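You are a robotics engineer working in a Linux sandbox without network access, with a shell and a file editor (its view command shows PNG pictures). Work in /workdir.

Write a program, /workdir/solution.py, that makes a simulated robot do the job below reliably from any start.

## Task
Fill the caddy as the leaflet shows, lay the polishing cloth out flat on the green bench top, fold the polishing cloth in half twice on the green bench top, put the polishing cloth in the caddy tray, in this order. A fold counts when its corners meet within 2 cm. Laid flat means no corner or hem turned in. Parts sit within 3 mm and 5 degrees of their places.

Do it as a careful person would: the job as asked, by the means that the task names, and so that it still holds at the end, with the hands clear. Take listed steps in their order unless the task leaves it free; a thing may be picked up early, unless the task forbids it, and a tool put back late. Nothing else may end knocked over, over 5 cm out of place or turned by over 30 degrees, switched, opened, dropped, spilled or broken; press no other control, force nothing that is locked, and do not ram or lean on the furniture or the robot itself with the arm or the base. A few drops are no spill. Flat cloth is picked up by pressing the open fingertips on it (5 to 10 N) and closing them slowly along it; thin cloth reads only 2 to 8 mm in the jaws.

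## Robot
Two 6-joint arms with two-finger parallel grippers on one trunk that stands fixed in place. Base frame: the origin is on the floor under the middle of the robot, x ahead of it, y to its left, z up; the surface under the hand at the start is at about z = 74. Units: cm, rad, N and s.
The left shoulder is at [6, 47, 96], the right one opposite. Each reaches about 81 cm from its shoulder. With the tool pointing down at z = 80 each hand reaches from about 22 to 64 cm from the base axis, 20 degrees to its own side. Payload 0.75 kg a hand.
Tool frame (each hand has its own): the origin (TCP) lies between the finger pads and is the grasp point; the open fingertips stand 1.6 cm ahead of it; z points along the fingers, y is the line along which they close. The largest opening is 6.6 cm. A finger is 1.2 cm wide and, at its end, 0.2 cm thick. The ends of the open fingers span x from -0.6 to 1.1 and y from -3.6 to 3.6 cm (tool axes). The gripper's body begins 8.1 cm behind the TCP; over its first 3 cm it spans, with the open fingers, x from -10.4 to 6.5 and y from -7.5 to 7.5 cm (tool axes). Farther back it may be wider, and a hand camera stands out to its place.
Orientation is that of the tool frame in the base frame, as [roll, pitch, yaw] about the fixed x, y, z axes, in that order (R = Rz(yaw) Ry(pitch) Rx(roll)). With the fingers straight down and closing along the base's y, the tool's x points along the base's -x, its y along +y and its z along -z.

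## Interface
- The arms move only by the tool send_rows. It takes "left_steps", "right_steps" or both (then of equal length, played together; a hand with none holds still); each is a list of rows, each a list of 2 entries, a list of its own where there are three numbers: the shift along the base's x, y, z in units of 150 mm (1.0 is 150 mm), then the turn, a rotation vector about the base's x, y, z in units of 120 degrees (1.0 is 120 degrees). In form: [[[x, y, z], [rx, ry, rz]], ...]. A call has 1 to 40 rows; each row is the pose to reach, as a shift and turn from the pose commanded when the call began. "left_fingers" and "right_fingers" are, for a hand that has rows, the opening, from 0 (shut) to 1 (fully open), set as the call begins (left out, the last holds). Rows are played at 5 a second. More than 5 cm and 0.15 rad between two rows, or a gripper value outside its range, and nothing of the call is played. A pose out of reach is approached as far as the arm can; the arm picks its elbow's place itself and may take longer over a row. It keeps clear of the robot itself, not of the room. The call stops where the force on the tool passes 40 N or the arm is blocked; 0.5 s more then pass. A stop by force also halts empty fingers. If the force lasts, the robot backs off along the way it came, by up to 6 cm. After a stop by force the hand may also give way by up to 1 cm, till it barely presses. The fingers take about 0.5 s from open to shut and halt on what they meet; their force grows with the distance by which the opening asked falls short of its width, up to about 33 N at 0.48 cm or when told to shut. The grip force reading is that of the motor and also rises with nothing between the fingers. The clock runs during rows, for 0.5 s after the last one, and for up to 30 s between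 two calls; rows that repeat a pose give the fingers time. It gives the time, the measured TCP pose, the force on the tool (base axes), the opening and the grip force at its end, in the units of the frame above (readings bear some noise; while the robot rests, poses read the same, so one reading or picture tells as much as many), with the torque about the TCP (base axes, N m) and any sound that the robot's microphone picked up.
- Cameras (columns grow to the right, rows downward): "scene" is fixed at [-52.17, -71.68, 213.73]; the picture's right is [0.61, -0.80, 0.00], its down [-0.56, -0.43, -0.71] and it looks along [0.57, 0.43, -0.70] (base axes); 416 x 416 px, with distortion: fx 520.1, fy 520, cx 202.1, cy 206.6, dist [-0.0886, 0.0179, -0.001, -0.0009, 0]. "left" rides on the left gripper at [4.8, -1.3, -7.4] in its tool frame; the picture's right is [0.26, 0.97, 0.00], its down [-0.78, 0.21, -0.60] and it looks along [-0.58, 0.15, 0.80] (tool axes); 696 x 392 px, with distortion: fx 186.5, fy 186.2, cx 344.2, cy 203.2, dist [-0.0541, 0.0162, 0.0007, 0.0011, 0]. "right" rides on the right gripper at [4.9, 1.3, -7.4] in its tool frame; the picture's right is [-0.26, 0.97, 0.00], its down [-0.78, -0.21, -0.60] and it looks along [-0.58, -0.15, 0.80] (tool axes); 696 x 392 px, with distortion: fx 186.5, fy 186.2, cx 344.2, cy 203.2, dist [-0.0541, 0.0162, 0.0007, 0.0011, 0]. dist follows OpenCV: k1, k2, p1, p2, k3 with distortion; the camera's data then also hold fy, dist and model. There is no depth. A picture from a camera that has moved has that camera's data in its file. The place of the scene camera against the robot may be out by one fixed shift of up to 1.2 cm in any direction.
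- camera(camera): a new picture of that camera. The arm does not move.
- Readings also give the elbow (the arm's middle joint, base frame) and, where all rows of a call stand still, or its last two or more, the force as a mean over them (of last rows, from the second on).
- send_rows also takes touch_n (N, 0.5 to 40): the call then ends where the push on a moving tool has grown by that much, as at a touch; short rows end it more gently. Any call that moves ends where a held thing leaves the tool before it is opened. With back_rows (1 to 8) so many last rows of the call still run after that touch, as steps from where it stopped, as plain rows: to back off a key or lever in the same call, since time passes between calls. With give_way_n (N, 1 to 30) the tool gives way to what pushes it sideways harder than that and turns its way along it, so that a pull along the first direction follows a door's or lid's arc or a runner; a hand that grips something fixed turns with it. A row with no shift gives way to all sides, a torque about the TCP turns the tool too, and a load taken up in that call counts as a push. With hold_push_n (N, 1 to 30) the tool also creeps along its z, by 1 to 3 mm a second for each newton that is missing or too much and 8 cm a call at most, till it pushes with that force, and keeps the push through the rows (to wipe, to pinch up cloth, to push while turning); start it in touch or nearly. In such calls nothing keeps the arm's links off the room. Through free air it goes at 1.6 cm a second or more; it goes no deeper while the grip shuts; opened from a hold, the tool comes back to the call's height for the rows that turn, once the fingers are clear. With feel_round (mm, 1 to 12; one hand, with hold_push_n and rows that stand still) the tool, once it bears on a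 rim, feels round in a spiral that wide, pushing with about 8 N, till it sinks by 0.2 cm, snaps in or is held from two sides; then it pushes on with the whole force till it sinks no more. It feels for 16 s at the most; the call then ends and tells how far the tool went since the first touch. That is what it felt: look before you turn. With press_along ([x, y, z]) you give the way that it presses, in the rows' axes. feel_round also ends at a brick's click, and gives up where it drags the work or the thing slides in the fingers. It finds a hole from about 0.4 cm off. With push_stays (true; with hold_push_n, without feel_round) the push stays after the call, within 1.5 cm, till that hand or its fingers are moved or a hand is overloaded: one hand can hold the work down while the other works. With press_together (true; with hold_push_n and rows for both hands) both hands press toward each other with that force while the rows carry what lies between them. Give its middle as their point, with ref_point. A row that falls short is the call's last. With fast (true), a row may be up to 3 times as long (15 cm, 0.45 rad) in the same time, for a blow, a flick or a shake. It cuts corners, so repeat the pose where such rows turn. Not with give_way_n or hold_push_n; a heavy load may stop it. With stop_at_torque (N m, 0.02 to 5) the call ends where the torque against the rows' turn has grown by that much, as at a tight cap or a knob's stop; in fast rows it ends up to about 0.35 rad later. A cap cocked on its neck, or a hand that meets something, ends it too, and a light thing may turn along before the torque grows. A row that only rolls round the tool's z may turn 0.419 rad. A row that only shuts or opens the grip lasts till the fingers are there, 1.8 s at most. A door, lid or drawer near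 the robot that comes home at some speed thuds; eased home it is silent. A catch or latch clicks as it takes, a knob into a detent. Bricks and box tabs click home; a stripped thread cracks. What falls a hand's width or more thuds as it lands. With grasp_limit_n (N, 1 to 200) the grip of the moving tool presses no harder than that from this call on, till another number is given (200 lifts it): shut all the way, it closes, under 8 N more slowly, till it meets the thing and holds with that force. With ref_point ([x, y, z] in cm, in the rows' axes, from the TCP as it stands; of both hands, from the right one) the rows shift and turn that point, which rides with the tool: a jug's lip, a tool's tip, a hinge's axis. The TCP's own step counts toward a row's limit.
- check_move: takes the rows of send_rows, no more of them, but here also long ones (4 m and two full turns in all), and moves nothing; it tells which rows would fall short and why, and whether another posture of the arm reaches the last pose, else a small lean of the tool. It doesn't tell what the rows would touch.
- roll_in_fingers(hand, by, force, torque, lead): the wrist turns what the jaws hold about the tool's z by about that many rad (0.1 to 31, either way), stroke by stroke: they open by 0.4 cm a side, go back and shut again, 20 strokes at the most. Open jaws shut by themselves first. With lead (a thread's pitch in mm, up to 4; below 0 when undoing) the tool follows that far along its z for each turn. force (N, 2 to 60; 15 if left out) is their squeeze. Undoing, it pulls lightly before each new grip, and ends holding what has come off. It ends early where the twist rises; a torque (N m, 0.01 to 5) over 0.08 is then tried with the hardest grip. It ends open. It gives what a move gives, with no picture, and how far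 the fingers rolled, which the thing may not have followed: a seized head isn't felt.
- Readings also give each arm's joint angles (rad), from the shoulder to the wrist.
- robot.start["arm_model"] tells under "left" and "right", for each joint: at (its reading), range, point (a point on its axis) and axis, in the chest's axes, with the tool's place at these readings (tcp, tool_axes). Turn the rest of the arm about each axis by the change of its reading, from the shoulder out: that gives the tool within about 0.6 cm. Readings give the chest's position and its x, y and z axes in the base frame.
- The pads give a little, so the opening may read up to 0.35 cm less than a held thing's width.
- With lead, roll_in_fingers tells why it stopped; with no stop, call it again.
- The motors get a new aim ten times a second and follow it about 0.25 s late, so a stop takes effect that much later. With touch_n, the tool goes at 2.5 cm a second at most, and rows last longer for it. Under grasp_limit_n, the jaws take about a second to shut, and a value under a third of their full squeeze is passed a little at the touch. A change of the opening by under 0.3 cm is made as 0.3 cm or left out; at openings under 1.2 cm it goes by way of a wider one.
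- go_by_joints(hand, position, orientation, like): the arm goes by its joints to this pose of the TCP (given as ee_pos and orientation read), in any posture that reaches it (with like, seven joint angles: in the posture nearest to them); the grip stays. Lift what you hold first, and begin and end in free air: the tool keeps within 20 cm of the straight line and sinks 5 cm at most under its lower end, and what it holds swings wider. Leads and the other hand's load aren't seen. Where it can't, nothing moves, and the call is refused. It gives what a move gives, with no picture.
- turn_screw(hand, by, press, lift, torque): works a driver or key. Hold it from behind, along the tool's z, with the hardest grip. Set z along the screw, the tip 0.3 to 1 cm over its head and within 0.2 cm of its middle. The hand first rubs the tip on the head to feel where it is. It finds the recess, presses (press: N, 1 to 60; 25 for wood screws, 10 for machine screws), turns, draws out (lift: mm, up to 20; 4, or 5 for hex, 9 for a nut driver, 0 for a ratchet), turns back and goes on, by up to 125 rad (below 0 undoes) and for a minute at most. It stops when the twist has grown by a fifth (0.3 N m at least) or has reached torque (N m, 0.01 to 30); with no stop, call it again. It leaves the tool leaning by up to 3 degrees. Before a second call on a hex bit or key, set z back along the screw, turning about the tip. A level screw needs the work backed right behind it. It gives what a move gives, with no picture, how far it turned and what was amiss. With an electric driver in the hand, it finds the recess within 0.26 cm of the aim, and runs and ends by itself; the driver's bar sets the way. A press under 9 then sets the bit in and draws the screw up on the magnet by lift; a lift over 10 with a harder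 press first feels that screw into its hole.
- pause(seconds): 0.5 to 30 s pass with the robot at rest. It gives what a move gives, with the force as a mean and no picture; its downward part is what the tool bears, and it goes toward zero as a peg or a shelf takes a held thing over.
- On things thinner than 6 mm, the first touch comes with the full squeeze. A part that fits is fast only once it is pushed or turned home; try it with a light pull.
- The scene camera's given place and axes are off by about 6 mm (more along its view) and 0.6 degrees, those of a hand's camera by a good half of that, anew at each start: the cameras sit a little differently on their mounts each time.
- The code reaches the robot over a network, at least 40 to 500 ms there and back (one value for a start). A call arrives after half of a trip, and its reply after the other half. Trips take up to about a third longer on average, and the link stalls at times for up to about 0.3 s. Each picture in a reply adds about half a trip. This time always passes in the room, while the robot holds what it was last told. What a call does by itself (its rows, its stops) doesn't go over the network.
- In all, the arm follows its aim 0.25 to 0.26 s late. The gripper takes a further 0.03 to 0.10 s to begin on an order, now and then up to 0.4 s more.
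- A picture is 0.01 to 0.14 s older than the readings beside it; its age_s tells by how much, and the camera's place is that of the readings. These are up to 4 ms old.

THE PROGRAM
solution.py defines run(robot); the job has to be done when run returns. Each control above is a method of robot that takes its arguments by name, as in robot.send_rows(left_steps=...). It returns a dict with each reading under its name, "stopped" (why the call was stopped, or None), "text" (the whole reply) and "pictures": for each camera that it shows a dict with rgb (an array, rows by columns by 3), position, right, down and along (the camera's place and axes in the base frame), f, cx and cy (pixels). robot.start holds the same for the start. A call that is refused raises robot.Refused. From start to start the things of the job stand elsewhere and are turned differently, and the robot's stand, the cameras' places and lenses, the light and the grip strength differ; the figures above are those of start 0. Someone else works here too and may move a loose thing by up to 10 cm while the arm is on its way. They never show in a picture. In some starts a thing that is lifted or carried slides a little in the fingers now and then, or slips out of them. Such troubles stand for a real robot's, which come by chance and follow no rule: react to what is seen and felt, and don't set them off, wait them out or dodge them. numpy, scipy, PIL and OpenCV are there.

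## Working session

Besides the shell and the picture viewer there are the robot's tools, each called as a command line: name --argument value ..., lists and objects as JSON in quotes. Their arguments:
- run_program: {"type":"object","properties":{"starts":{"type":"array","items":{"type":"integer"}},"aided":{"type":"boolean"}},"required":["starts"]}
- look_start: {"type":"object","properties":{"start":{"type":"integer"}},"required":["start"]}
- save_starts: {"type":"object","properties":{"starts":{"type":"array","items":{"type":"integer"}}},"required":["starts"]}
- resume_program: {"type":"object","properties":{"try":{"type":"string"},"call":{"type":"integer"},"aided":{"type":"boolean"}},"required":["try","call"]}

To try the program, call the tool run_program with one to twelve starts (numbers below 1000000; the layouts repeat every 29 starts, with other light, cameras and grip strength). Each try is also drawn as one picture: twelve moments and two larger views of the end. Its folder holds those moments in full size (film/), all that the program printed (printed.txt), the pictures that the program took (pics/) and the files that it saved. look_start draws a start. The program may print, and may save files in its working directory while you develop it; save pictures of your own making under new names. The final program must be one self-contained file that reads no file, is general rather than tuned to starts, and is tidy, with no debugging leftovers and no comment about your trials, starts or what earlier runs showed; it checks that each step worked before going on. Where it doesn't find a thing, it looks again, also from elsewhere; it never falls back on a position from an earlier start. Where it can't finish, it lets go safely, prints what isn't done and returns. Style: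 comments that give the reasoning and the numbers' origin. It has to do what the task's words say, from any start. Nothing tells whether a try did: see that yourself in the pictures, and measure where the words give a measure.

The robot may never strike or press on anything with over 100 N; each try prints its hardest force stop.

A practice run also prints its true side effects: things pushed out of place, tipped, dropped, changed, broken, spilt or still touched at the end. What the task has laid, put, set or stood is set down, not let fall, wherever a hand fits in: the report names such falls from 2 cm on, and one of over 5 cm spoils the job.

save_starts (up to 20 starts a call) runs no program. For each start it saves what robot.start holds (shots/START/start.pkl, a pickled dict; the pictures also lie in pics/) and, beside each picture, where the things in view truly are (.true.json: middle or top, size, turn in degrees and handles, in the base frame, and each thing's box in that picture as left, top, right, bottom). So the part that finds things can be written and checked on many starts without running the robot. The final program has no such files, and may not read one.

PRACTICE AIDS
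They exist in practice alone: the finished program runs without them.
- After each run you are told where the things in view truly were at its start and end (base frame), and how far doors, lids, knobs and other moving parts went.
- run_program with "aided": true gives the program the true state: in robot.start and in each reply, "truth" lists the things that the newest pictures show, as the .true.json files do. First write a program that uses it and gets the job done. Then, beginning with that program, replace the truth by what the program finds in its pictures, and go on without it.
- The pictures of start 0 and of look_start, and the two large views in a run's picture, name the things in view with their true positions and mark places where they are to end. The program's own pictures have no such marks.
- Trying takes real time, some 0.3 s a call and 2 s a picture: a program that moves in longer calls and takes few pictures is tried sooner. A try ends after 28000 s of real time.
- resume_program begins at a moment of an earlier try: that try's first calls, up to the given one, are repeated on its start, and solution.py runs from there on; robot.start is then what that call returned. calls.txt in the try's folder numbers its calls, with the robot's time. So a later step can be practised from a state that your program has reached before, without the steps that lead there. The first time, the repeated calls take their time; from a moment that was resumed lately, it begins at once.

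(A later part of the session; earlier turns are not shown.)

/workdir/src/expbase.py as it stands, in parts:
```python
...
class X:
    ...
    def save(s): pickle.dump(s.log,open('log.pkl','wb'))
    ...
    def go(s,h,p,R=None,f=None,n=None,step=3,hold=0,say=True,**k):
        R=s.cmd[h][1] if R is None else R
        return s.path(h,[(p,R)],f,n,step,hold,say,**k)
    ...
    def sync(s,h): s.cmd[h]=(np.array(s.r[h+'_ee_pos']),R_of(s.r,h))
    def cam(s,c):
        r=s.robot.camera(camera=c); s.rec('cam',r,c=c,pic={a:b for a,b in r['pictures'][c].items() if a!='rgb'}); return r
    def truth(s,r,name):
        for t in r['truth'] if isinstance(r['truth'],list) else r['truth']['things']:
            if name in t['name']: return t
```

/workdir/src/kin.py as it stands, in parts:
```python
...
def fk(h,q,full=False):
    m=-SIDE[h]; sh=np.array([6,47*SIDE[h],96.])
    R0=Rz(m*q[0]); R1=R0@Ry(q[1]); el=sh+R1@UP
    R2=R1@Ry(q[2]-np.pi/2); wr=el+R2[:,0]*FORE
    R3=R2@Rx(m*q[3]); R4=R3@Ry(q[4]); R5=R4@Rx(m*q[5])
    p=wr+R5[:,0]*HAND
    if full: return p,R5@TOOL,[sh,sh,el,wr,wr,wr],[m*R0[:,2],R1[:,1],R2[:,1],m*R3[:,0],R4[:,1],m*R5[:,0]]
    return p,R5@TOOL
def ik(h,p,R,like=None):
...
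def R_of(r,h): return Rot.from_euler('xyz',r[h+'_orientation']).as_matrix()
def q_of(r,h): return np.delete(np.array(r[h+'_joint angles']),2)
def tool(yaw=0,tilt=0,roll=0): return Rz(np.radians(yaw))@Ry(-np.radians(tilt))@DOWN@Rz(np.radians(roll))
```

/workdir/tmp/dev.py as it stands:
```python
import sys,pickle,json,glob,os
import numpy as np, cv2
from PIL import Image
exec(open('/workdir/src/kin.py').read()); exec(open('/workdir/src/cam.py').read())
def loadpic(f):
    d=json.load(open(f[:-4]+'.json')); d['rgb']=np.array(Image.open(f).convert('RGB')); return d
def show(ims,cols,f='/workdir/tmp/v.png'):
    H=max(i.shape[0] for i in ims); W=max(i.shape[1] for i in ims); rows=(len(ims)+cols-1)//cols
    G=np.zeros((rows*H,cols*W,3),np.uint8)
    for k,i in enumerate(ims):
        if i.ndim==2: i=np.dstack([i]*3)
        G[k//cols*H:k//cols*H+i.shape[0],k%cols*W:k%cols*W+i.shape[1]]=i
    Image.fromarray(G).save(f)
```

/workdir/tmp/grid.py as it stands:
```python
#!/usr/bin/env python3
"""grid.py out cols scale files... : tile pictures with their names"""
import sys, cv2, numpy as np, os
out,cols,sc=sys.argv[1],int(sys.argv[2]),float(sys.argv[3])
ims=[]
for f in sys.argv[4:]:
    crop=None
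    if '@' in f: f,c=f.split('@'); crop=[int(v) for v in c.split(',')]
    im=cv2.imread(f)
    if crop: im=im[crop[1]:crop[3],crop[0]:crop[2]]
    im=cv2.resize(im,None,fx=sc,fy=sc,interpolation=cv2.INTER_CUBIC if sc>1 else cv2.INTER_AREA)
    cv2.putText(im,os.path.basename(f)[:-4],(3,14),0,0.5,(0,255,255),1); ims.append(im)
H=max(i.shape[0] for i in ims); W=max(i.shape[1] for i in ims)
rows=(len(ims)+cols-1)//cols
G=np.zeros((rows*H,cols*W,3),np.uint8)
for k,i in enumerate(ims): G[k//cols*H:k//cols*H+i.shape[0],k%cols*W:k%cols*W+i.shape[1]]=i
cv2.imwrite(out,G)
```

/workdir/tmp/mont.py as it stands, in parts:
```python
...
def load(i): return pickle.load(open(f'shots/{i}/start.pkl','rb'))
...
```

```bash
cd /workdir; cat > tmp/a4.py <<'E'
from dev import *
from scipy.optimize import least_squares
np.set_printoptions(suppress=True,linewidth=200,precision=2)
D=pickle.load(open('tmp/reg0.pkl','rb'))
def grav(h,q):
    p,R,O,A=fk(h,q,True)
    ms=[((O[1]+O[2])/2,0.8,1),((O[2]+O[3])/2,0.75,2),(p-R[:,2]*11-R[:,0]*1.0,0.9,5)]
    return np.array([sum(np.cross(c-O[j],[0,0,-9.81*m])@A[j] for c,m,k in ms if k>=j)/100 for j in range(6)])
for st in (0,1,4,10):
    d=[a for a in D if a['st']==st]
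    for a in d:
        r=a['r']; a['q']=ik('left',np.array(r['left_ee_pos']),R_of(r,'left'),q_of(r,'left')); p,R=fk('left',a['q']); a['cp']=R.T@(a['p']-p); a['cR']=R.T@a['R']; a['g']=grav('left',a['q'])
        a['e']=ik('left',*r['cmd']['left'],like=a['q'])-a['q']
    def f(y,on):
        y=y*on; out=[]
        for a in d:
            q=a['q']+np.radians(y[:6]+y[15:21]*a['g']+y[21:27]*np.tanh(a['g']/.03)); p,R=fk('left',q)
            cp=p+R@(a['cp']+y[6:9])+y[12:15]; cR=R@Rot.from_rotvec(np.radians(y[9:12])).as_matrix()@a['cR']
            tR=Rot.from_rotvec(a['x'][3:]).as_matrix()@a['R']
            out.append(np.r_[(cp-a['p']-a['x'][:3])*10,np.degrees(Rot.from_matrix(cR@tR.T).as_rotvec())*3])
        return np.r_[np.ravel(out),y/np.r_[[2]*6,[.3]*3,[.3]*3,[.05]*3,[.5]*3,[2]*3,[.5]*6]*.4]
    for name,on in [('off+cam',np.r_[np.ones(15),np.zeros(12)]),('+sag',np.r_[np.ones(21),np.zeros(6)]),('+lash',np.ones(27))]:
        o=least_squares(f,np.zeros(27),args=(on,)); r=o.fun[:-27].reshape(-1,6)
        print(st,name,'rms mm',r[:,:3].std(0),'deg',r[:,3:].std(0)/3,'| off',o.x[:6],'cam',o.x[6:9],o.x[9:12],'sag',o.x[15:21],'lash',o.x[24:27])
print(np.array([a['g'] for a in d]).mean(0),np.array([a['g'] for a in d]).std(0))
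ims=[]
for i in range(8):
    s=pickle.load(open(f'shots/{i}/start.pkl','rb')); ims.append(cv2.resize(s['pictures']['left']['rgb'][135:205,260:430],None,fx=2.5,fy=2.5,interpolation=cv2.INTER_CUBIC))
    cv2.drawMarker(ims[-1],(60,42),(255,0,0)); cv2.drawMarker(ims[-1],(355,118),(255,0,0))
show(ims,4)
E
python3 tmp/a4.py
```

```text
0 off+cam rms mm [0.36 0.67 0.44] deg [0.17 0.11 0.06] | off [-0.76 -0.14  0.02  1.77  0.95 -0.72] cam [ 0.19  0.01 -0.38] [0.03 0.24 0.04] sag [1.64 5.99 0.99 1.82 2.81 4.02] lash [1.93 0.44 6.57]
0 +sag rms mm [0.38 0.69 0.37] deg [0.16 0.09 0.06] | off [-0.77 -0.    1.12  1.8   0.98 -0.73] cam [ 0.18  0.01 -0.35] [0.02 0.22 0.04] sag [-0.   -0.01 -0.31  0.42  0.16 -0.16] lash [2.34 0.76 7.17]
0 +lash rms mm [0.38 0.7  0.37] deg [0.16 0.09 0.05] | off [-0.77 -0.    1.05  1.81  0.98 -0.73] cam [ 0.18  0.01 -0.35] [0.02 0.22 0.04] sag [ 0.   -0.01 -0.31  0.34  0.22 -0.1 ] lash [ 0.01 -0.01 -0.2 ]
1 off+cam rms mm [0.4  0.3  0.33] deg [0.09 0.07 0.05] | off [ 0.04 -0.08  0.01 -0.1  -0.02 -0.43] cam [-0.51  0.11 -0.02] [ 0.15 -0.29  0.02] sag [-0.25  0.18 -0.56 -0.39  1.89  3.73] lash [-0.72  3.75  1.99]
1 +sag rms mm [0.4  0.3  0.33] deg [0.09 0.06 0.05] | off [ 0.04 -0.07  0.1  -0.09 -0.04 -0.43] cam [-0.51  0.11 -0.02] [ 0.15 -0.29  0.02] sag [-0.   -0.   -0.02  0.11 -0.16  0.26] lash [-1.05  4.99  2.31]
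1 +lash rms mm [0.4  0.31 0.33] deg [0.08 0.07 0.05] | off [ 0.04 -0.07  0.1  -0.09 -0.04 -0.41] cam [-0.51  0.11 -0.02] [ 0.15 -0.29  0.02] sag [ 0.   -0.   -0.02 -0.03 -0.07  0.14] lash [ 0.03 -0.01  0.29]
4 off+cam rms mm [0.34 0.43 0.44] deg [0.11 0.07 0.05] | off [ 0.41  0.37 -0.55 -1.68  1.4   1.91] cam [-0.27  0.4   0.11] [ 0.11 -0.19 -0.07] sag [ 8.72 -0.22  6.48 -0.6   3.6   0.91] lash [-2.84 19.72 14.01]
4 +sag rms mm [0.37 0.47 0.35] deg [0.11 0.08 0.04] | off [ 0.41  0.92 -0.78 -1.7   1.33  1.9 ] cam [-0.27  0.4   0.06] [ 0.11 -0.18 -0.07] sag [-0.   -0.05  0.04 -0.3   0.    0.06] lash [-3.09 25.18  7.88]
4 +lash rms mm [0.37 0.47 0.35] deg [0.11 0.08 0.04] | off [ 0.4   0.86 -0.71 -1.7   1.33  1.9 ] cam [-0.27  0.4   0.06] [ 0.1  -0.18 -0.07] sag [ 0.   -0.05  0.03 -0.15 -0.19  0.03] lash [-0.03  0.03  0.07]
10 off+cam rms mm [0.41 0.59 0.76] deg [0.12 0.1  0.07] | off [-0.57 -0.59  0.84  2.32 -2.88  1.74] cam [ 0.5  -0.34 -0.25] [-0.21 -0.1   0.01] sag [ 2.9   5.32  5.81  9.01 24.73  0.47] lash [ 4.69  4.43 38.46]
10 +sag rms mm [0.42 0.63 0.71] deg [0.14 0.11 0.08] | off [-0.58 -1.   -0.01  2.33 -2.84  1.73] cam [ 0.5  -0.34 -0.2 ] [-0.21 -0.11  0.01] sag [-0.    0.03  0.25  0.3  -0.06  0.17] lash [-2.81  1.6  23.13]
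10 +lash rms mm [0.42 0.63 0.71] deg [0.15 0.1  0.08] | off [-0.58 -0.93  0.02  2.33 -2.84  1.74] cam [ 0.5  -0.34 -0.2 ] [-0.21 -0.11  0.01] sag [ 0.    0.03  0.25  0.13 -0.11  0.11] lash [0.03 0.01 0.24]
[ 0.    7.98  3.73 -0.03  0.08 -0.  ] [0.   0.91 0.08 0.13 0.11 0.  ]
```

View /workdir/tmp/v.png

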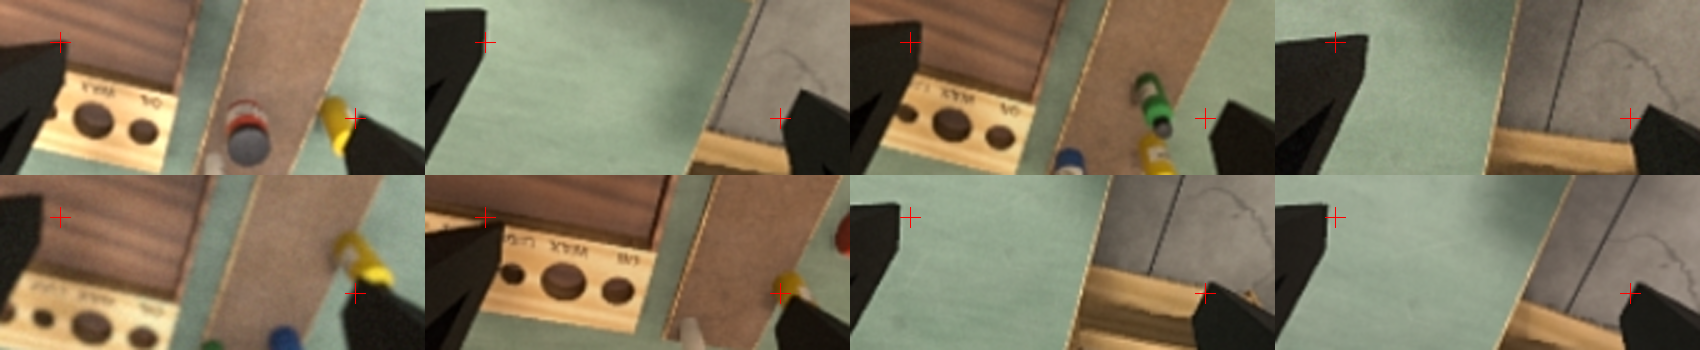

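```bash
cd /workdir
cat > tmp/e3.py <<'E'
def run(robot):
    x=X(robot); h='right'
    T=lambda r:x.truth(r,'polishing')
    def tell(c='scene'):
        t=T(x.cam(c)); print('   ',t and (t['own_corners'],t['lies_open'],t['top_z']))
        return t
    t=tell(); C=np.array(t['own_corners']); m=np.array(t['centre'])
    d=np.linalg.norm((C-m)[:,:2],axis=1)-3*(C[:,2]-74); k=d.argmax(); u=(C[k]-m)*[1,1,0]; u/=np.linalg.norm(u)
    g=C[k]-u*2.0; yaw=np.degrees(np.arctan2(u[1],u[0])); yaw=(yaw+90)%180-90
    R=tool(yaw,0)
    x.go(h,[g[0],g[1],86],R,f=0.6); x.go(h,[g[0],g[1],78],R); x.cam(h)
    r=x.go(h,[g[0],g[1],73],R,touch_n=4,step=.5); print(r['text'][:260]); x.sync(h)
    r=x.go(h,x.cmd[h][0],n=5,hold_push_n=6); print(r['text'][:260]);x.sync(h)
    r=x.go(h,x.cmd[h][0],n=8,hold_push_n=6,f=0); x.sync(h)
    x.cam(h)
    x.go(h,[g[0],g[1],90],R,step=2); x.cam(h); tell()
    x.go(h,[45,-20,121],tool(30,45),step=3,hold=5); tell(); x.cam(h)
    x.go('left',[38,5,104],tool(-75,50)); tell('left')
    x.go('left',[38,25,104],tool(-75,0))
    x.go(h,[55,-10,108],tool(30,30),step=3); x.go(h,[36,-38,78],tool(0,0),step=2,hold=2); x.go(h,x.cmd[h][0],f=1,n=3)
    x.go(h,[40,-25,100],tool(0,-25)); tell(h); tell()
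    x.save()
E
cat src/kin.py src/expbase.py tmp/e3.py > solution.py
```

```text
(no output)
```

run_program --starts '[2,4,6]' --aided true

```text
start 2: the program ran to its end; ended at 46 s after 23 calls; force stops 0; side effects: none; picture: runs/005_start2/film.png
truly, at the start (base frame, cm): lemon oil bottle middle [52.3, 42.8, 79.9], turned -121.0 degrees; paste wax jar middle [31.7, 42.3, 78.2], turned -119.0 degrees; nut lubricant stick middle [61.7, 42.2, 78.0], turned 82.0 degrees; lacquer gloss bottle middle [56.8, 35.3, 80.7], turned -30.0 degrees; string cleaner bottle middle [46.1, 39.6, 79.7], turned 16.0 degrees; polishing cloth middle [46.0, -33.5, 76.1], its own corners [[41.6, -28.0, 74.1], [36.8, -35.5, 75.7], [53.8, -36.6, 74.1], [52.8, -22.1, 74.1]], 23% lying open; green bench top top [64.8, -1.5, 74.0], turned 90.0 degrees; caddy tray top [40.3, 19.0, 74.6], turned -90.0 degrees; brown work board middle [44.1, 38.5, 74.6], turned -90.0 degrees; care caddy middle [44.3, 19.0, 75.6], turned -90.0 degrees
truly, at the end (base frame, cm): lemon oil bottle middle [52.3, 42.8, 79.9], turned -121.0 degrees; paste wax jar middle [31.7, 42.3, 78.2], turned -119.0 degrees; nut lubricant stick middle [61.7, 42.2, 78.0], turned 82.0 degrees; lacquer gloss bottle middle [56.8, 35.3, 80.7], turned -30.0 degrees; string cleaner bottle middle [46.1, 39.6, 79.7], turned 16.0 degrees; polishing cloth middle [42.8, -23.9, 75.1], its own corners [[49.5, -18.6, 76.0], [43.0, -20.4, 74.1], [54.0, -20.0, 74.4], [34.2, -41.7, 74.8]], 36% lying open; green bench top top [64.8, -1.5, 74.0], turned 90.0 degrees; caddy tray top [40.3, 19.0, 74.6], turned -90.0 degrees; care caddy middle [44.3, 19.0, 75.6], turned -90.0 degrees; brown work board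 middle [44.1, 38.5, 74.6], turned -90.0 degrees
F [-7.3, -4.1, -0.2] w 3.99 0.0 None
3 go right [ 51.8 -23.8  78. ] real 1.4 t 4.7 -> [51.5, -23.98, 78.55] F [0.5, 0.5, 2.0] w 3.99 0.2 None
5 go right [ 51.8 -23.8  73. ] real 4.3 t 7.6 -> [51.55, -23.97, 75.84] F [2.4, 2.0, 2.0] w 3.99 0.0 stopped in row 8 (right hand): the force on the tool changed by as much as was asked; the commanded pose now lies on the row's line, as far along as the tool got
time_s: 7.6
left_ee_pos: [34.77, 27.88, 108.23]
left_orientation: [3.133, -0.012, 3.14]
left_force: [2.5, -1.9, 1.6]
left_wrist_torque: [0.1, 0.11, 0.03]
left_gripper_width: 6.6
left_grip_force: 0.1
left_joint angles: [0.586, -0.035, 0.0, 1.538, 0.0, 1.655, 0.
6 go right [ 51.6 -24.   75.8] real 4.9 t 9.4 -> [51.64, -23.9, 75.83] F [-4.0, -2.2, 12.6] w 3.87 0.2 None
time_s: 9.4
left_ee_pos: [34.76, 27.88, 108.21]
left_orientation: [3.133, -0.012, 3.14]
left_force: [2.4, -1.5, 1.1]
left_mean force: [1.93, -1.14, 1.73]
left_wrist_torque: [0.11, 0.08, -0.01]
left_gripper_width: 6.6
left_grip_force: 0.1
left_joint angles: [0.
7 go right [ 51.6 -23.9  75.8] real 15.7 t 16.7 -> [51.83, -24.08, 75.8] F [-3.3, -3.6, 9.6] w 0.24 11.5 None
9 go right [ 51.8 -23.8  90. ] real 8.2 t 19.6 -> [51.26, -23.83, 87.87] F [1.6, 0.4, -3.8] w 0.24 10.9 None
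    ([[41.6, -27.7, 74.1], [36.8, -35.8, 75.6], [53.8, -33.3, 74.1], [50.6, -22.0, 84.4]], 0.21, 87.3)
12 go right [ 45 -20 121] real 10.0 t 24.7 -> [45.26, -19.45, 119.05] F [1.0, 0.7, -2.7] w 0.24 11.1 None
    ([[45.3, -14.2, 90.7], [43.9, -24.2, 78.2], [48.3, -14.5, 90.4], [48.4, -17.2, 117.4]], 0.16, 117.8)
15 go left [ 38   5 104] real 5.2 t 29.1 -> [37.71, 5.27, 103.42] F [-3.7, 4.2, -0.9] w 6.6 0.1 None
    ([[47.4, -15.5, 90.5], [40.6, -23.2, 78.4], [51.2, -16.7, 91.0], [48.4, -17.2, 117.7]], 0.16, 118.0)
17 go left [ 38  25 104] real 3.6 t 32.2 -> [37.97, 25.05, 103.89] F [-5.7, 3.8, -2.8] w 6.6 0.0 None
18 go right [ 55 -10 108] real 3.9 t 34.4 -> [54.92, -9.86, 106.95] F [-8.7, -7.7, -5.7] w 0.24 11.0 None
19 go right [ 36 -38  78] real 12.1 t 40.3 -> [35.88, -37.65, 78.03] F [1.5, 0.2, 2.4] w 0.21 10.6 None
20 go right [ 36. -38.  78.] real 2.9 t 42.2 -> [35.76, -37.75, 77.89] F [1.6, 1.6, 1.3] w 6.6 0.1 None
21 go right [ 40 -25 100] real 2.9 t 44.8 -> [39.68, -24.99, 99.39] F [-7.0, -3.5, -1.5] w 6.6 0.0 None
    ([[49.5, -18.6, 76.0], [43.0, -20.4, 74.1], [54.0, -20.0, 74.4], [34.2, -41.7, 74.8]], 0.36, 77.3)
    ([[49.5, -18.6, 76.0], [43.0, -20.4, 74.1], [54.0, -20.0, 74.4], [34.2, -41.7, 74.8]], 0.36, 77.3)

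start 4: the program ran to its end; ended at 37 s after 23 calls; force stops 0; side effects: none; picture: runs/005_start4/film.png
truly, at the start (base frame, cm): lemon oil bottle middle [41.9, 48.0, 79.9], turned 49.0 degrees; paste wax jar middle [29.7, 43.8, 78.2], turned -108.0 degrees; nut lubricant stick middle [31.9, 38.3, 77.2], turned 3.0 degrees; lacquer gloss bottle middle [52.8, 46.1, 80.7], turned 122.0 degrees; string cleaner bottle middle [55.8, 39.7, 79.7], turned 176.0 degrees; polishing cloth middle [42.6, -28.1, 75.9], its own corners [[35.7, -21.2, 74.1], [33.5, -29.8, 75.4], [43.4, -25.6, 79.2], [47.2, -18.1, 74.1]], 21% lying open; green bench top top [64.8, 3.5, 74.0], turned 90.0 degrees; caddy tray top [40.3, 24.0, 74.6], turned -90.0 degrees; care caddy middle [44.3, 24.0, 75.6], turned -90.0 degrees; brown work board middle [45.2, 43.5, 74.6], turned -89.0 degrees
truly, at the end (base frame, cm): lemon oil bottle middle [41.9, 48.0, 79.9], turned 49.0 degrees; paste wax jar middle [29.7, 43.8, 78.2], turned -108.0 degrees; nut lubricant stick middle [31.9, 38.3, 77.2], turned 3.0 degrees; lacquer gloss bottle middle [52.8, 46.1, 80.7], turned 122.0 degrees; string cleaner bottle middle [55.8, 39.7, 79.7], turned 176.0 degrees; polishing cloth middle [42.6, -28.0, 75.9], its own corners [[35.7, -21.2, 74.1], [33.5, -29.8, 75.4], [43.3, -25.4, 78.9], [46.3, -17.5, 74.1]], 21% lying open; green bench top top [64.8, 3.5, 74.0], turned 90.0 degrees; caddy tray top [40.3, 24.0, 74.6], turned -90.0 degrees; care caddy middle [44.3, 24.0, 75.6], turned -90.0 degrees; brown work board middle [45.2, 43.5, 74.6], turned -89.0 degrees; folded red t-shirt middle [46.2, -59.4, 76.9], turned -89.0 degrees; folded red t-shirt middle [47.9, -58.9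, 74.9], turned -91.0 degrees
20.22, 86.49] F [-0.9, -1.3, 2.0] w 3.99 0.0 None
3 go right [ 46.4 -19.9  78. ] real 0.9 t 4.4 -> [46.18, -20.12, 78.74] F [1.8, 0.8, 2.7] w 3.99 0.0 None
5 go right [ 46.4 -19.9  73. ] real 4.6 t 6.7 -> [46.1, -20.01, 75.92] F [3.2, 2.7, -0.2] w 4.02 0.0 stopped in row 7 (right hand): the force on the tool changed by as much as was asked; the commanded pose now lies on the row's line, as far along as the tool got
time_s: 6.7
left_ee_pos: [33.58, 31.15, 105.41]
left_orientation: [3.134, -0.01, 3.14]
left_force: [-2.3, 1.2, -1.2]
left_wrist_torque: [-0.08, -0.11, 0.01]
left_gripper_width: 6.6
left_grip_force: 0.1
left_joint angles: [0.522, -0.127, 0.0, 1.737, -0.002, 1.5
6 go right [ 46.1 -20.   75.9] real 3.9 t 8.4 -> [46.4, -19.84, 75.86] F [-4.1, -3.2, 10.5] w 3.96 0.1 None
time_s: 8.4
left_ee_pos: [33.58, 31.15, 105.41]
left_orientation: [3.134, -0.01, 3.14]
left_force: [-1.3, 1.6, -0.3]
left_mean force: [-1.58, 0.83, -0.98]
left_wrist_torque: [-0.04, -0.17, 0.0]
left_gripper_width: 6.6
left_grip_force: 0.0
left_joint angles: [0
7 go right [ 46.4 -19.8  75.9] real 4.1 t 10.9 -> [46.85, -20.2, 75.87] F [-2.2, -3.7, 8.7] w 0.0 22.7 None
9 go right [ 46.4 -19.9  90. ] real 5.0 t 13.4 -> [45.6, -19.83, 87.79] F [0.9, 0.6, -4.4] w 0.0 22.4 None
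    ([[35.7, -21.2, 74.1], [33.5, -29.8, 75.4], [43.3, -25.4, 78.9], [46.3, -17.5, 74.1]], 0.21, 80.2)
12 go right [ 45 -20 121] real 3.4 t 17.8 -> [45.06, -19.32, 119.17] F [1.2, 0.4, -2.2] w 0.0 22.7 None
    ([[35.7, -21.2, 74.1], [33.5, -29.8, 75.4], [43.3, -25.4, 78.9], [46.3, -17.5, 74.1]], 0.21, 80.2)
15 go left [ 38   5 104] real 2.7 t 21.6 -> [37.92, 5.43, 103.57] F [-4.8, 3.7, 0.2] w 6.6 0.0 None
    ([[35.7, -21.2, 74.1], [33.5, -29.8, 75.4], [43.3, -25.4, 78.9], [46.3, -17.5, 74.1]], 0.21, 80.2)
17 go left [ 38  25 104] real 1.7 t 24.1 -> [37.95, 24.71, 103.89] F [-5.9, 3.1, -3.5] w 6.6 0.1 None
18 go right [ 55 -10 108] real 2.2 t 26.2 -> [54.65, -9.83, 106.87] F [-9.5, -7.3, -5.1] w 0.0 23.2 None
19 go right [ 36 -38  78] real 4.6 t 31.9 -> [35.67, -37.32, 77.84] F [1.4, 0.6, 2.5] w 0.0 22.7 None
20 go right [ 36. -38.  78.] real 1.6 t 33.6 -> [35.49, -37.37, 77.72] F [0.4, -0.3, 2.5] w 6.6 0.0 None
21 go right [ 40 -25 100] real 1.7 t 36.1 -> [39.7, -24.72, 99.32] F [-7.1, -4.0, -2.3] w 6.6 0.1 None
    ([[35.7, -21.2, 74.1], [33.5, -29.8, 75.4], [43.3, -25.4, 78.9], [46.3, -17.5, 74.1]], 0.21, 80.2)
    ([[35.7, -21.2, 74.1], [33.5, -29.8, 75.4], [43.3, -25.4, 78.9], [46.3, -17.5, 74.1]], 0.21, 80.2)

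start 6: the program ran to its end; ended at 48 s after 23 calls; force stops 0; side effects: none; picture: runs/005_start6/film.png
truly, at the start (base frame, cm): lemon oil bottle middle [37.5, 34.1, 79.9], turned 27.0 degrees; paste wax jar middle [53.5, 33.6, 78.2], turned 101.0 degrees; nut lubricant stick middle [62.3, 32.7, 78.0], turned -40.0 degrees; lacquer gloss bottle middle [58.7, 39.6, 80.7], turned -139.0 degrees; string cleaner bottle middle [40.9, 41.7, 79.7], turned 80.0 degrees; polishing cloth middle [45.3, -33.8, 76.0], its own corners [[38.0, -29.2, 74.1], [38.0, -39.3, 74.3], [54.6, -35.7, 74.1], [45.6, -21.9, 74.5]], 23% lying open; green bench top top [64.8, -1.5, 74.0], turned 90.0 degrees; caddy tray top [40.3, 19.0, 74.6], turned -90.0 degrees; care caddy middle [44.3, 19.0, 75.6], turned -90.0 degrees
truly, at the end (base frame, cm): lemon oil bottle middle [37.5, 34.1, 79.9], turned 27.0 degrees; paste wax jar middle [53.5, 33.6, 78.2], turned 101.0 degrees; nut lubricant stick middle [62.3, 32.7, 78.0], turned -40.0 degrees; lacquer gloss bottle middle [58.7, 39.6, 80.7], turned -139.0 degrees; string cleaner bottle middle [40.9, 41.7, 79.7], turned 80.0 degrees; polishing cloth middle [45.2, -33.8, 75.9], its own corners [[38.0, -29.2, 74.1], [38.0, -39.3, 74.3], [54.6, -35.7, 74.1], [44.7, -21.0, 74.1]], 23% lying open; green bench top top [64.8, -1.5, 74.0], turned 90.0 degrees; caddy tray top [40.3, 19.0, 74.6], turned -90.0 degrees; care caddy middle [44.3, 19.0, 75.6], turned -90.0 degrees; brown work board middle [45.3, 38.5, 74.6], turned -90.0 degrees
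 -24.0, 86.77] F [1.0, 1.4, 2.3] w 4.0 0.1 None
3 go right [ 45.5 -23.9  78. ] real 1.5 t 5.2 -> [45.45, -24.07, 78.71] F [2.1, 0.6, 2.5] w 4.0 0.1 None
5 go right [ 45.5 -23.9  73. ] real 6.1 t 8.1 -> [45.41, -24.06, 75.81] F [2.4, 1.1, 3.9] w 3.97 0.0 stopped in row 8 (right hand): the force on the tool changed by as much as was asked; the commanded pose now lies on the row's line, as far along as the tool got
time_s: 8.1
left_ee_pos: [28.04, 75.87, 106.12]
left_orientation: [-3.119, -0.018, -3.14]
left_force: [0.2, 1.0, 0.6]
left_wrist_torque: [-0.06, 0.02, 0.06]
left_gripper_width: 6.59
left_grip_force: 0.0
left_joint angles: [-0.918, 0.031, 0.0, 1.529, 0.0, 1.609
6 go right [ 45.4 -24.1  75.8] real 3.9 t 9.9 -> [45.45, -24.04, 75.79] F [-3.1, -2.6, 12.1] w 3.95 0.0 None
time_s: 9.9
left_ee_pos: [28.04, 75.87, 106.12]
left_orientation: [-3.119, -0.018, -3.14]
left_force: [-0.3, -0.1, -0.1]
left_mean force: [0.03, 0.0, 0.06]
left_wrist_torque: [0.01, 0.02, -0.04]
left_gripper_width: 6.59
left_grip_force: 0.0
left_joint angles: 
7 go right [ 45.4 -24.   75.8] real 13.9 t 17.1 -> [45.66, -24.04, 75.67] F [-0.6, -1.3, 7.6] w 0.0 1.0 None
9 go right [ 45.5 -23.9  90. ] real 2.6 t 20.1 -> [44.94, -24.04, 88.15] F [0.4, -0.2, -4.3] w 0.0 0.0 None
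    ([[38.0, -29.2, 74.1], [38.0, -39.3, 74.3], [54.6, -35.7, 74.1], [44.7, -21.0, 74.1]], 0.23, 80.2)
12 go right [ 45 -20 121] real 3.0 t 24.9 -> [45.28, -19.68, 119.07] F [0.1, -0.3, -3.3] w 0.0 0.1 None
    ([[38.0, -29.2, 74.1], [38.0, -39.3, 74.3], [54.6, -35.7, 74.1], [44.7, -21.0, 74.1]], 0.23, 80.2)
15 go left [ 38   5 104] real 3.6 t 31.4 -> [37.99, 5.27, 103.67] F [-5.0, 4.1, -0.4] w 6.59 0.0 None
    ([[38.0, -29.2, 74.1], [38.0, -39.3, 74.3], [54.6, -35.7, 74.1], [44.7, -21.0, 74.1]], 0.23, 80.2)
17 go left [ 38  25 104] real 2.0 t 34.2 -> [37.84, 25.06, 103.59] F [-1.8, 1.5, -3.8] w 6.59 0.1 None
18 go right [ 55 -10 108] real 1.7 t 36.4 -> [54.93, -9.89, 106.8] F [-8.9, -8.7, -6.2] w 0.0 0.1 None
19 go right [ 36 -38  78] real 3.7 t 42.2 -> [35.77, -37.63, 77.98] F [1.4, 0.9, 1.9] w 0.0 0.1 None
20 go right [ 36. -38.  78.] real 1.6 t 44.1 -> [35.66, -37.69, 77.88] F [1.4, 1.0, 2.2] w 6.56 0.0 None
21 go right [ 40 -25 100] real 1.8 t 46.8 -> [39.7, -25.1, 99.32] F [-8.2, -5.5, -2.2] w 6.56 0.0 None
    ([[38.0, -29.2, 74.1], [38.0, -39.3, 74.3], [54.6, -35.7, 74.1], [44.7, -21.0, 74.1]], 0.23, 80.2)
    ([[38.0, -29.2, 74.1], [38.0, -39.3, 74.3], [54.6, -35.7, 74.1], [44.7, -21.0, 74.1]], 0.23, 80.2)
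```

```bash
cd /workdir; ls runs/005_start2/pics/*.png | xargs -n1 basename | tr '\n' ' '; A=runs/005_start2/pics; B=runs/005_start4/pics; C=runs/005_start6/pics; tmp/grid.py tmp/v.png 3 0.9 $(ls $A/*right.png | sed -n '2,3p;5p') $(ls $B/*right.png | sed -n '2,3p') $(ls $A/*left.png | tail -1) $(ls $C/*right.png | sed -n '2,3p') $(ls $A/*right.png | tail -1) $(ls $A/*scene.png | tail -3)
```

```text
000_left.png 000_right.png 000_scene.png 001_scene.png 004_right.png 010_right.png 012_right.png 013_scene.png 015_scene.png 016_right.png 018_left.png 026_right.png 027_scene.png 
```

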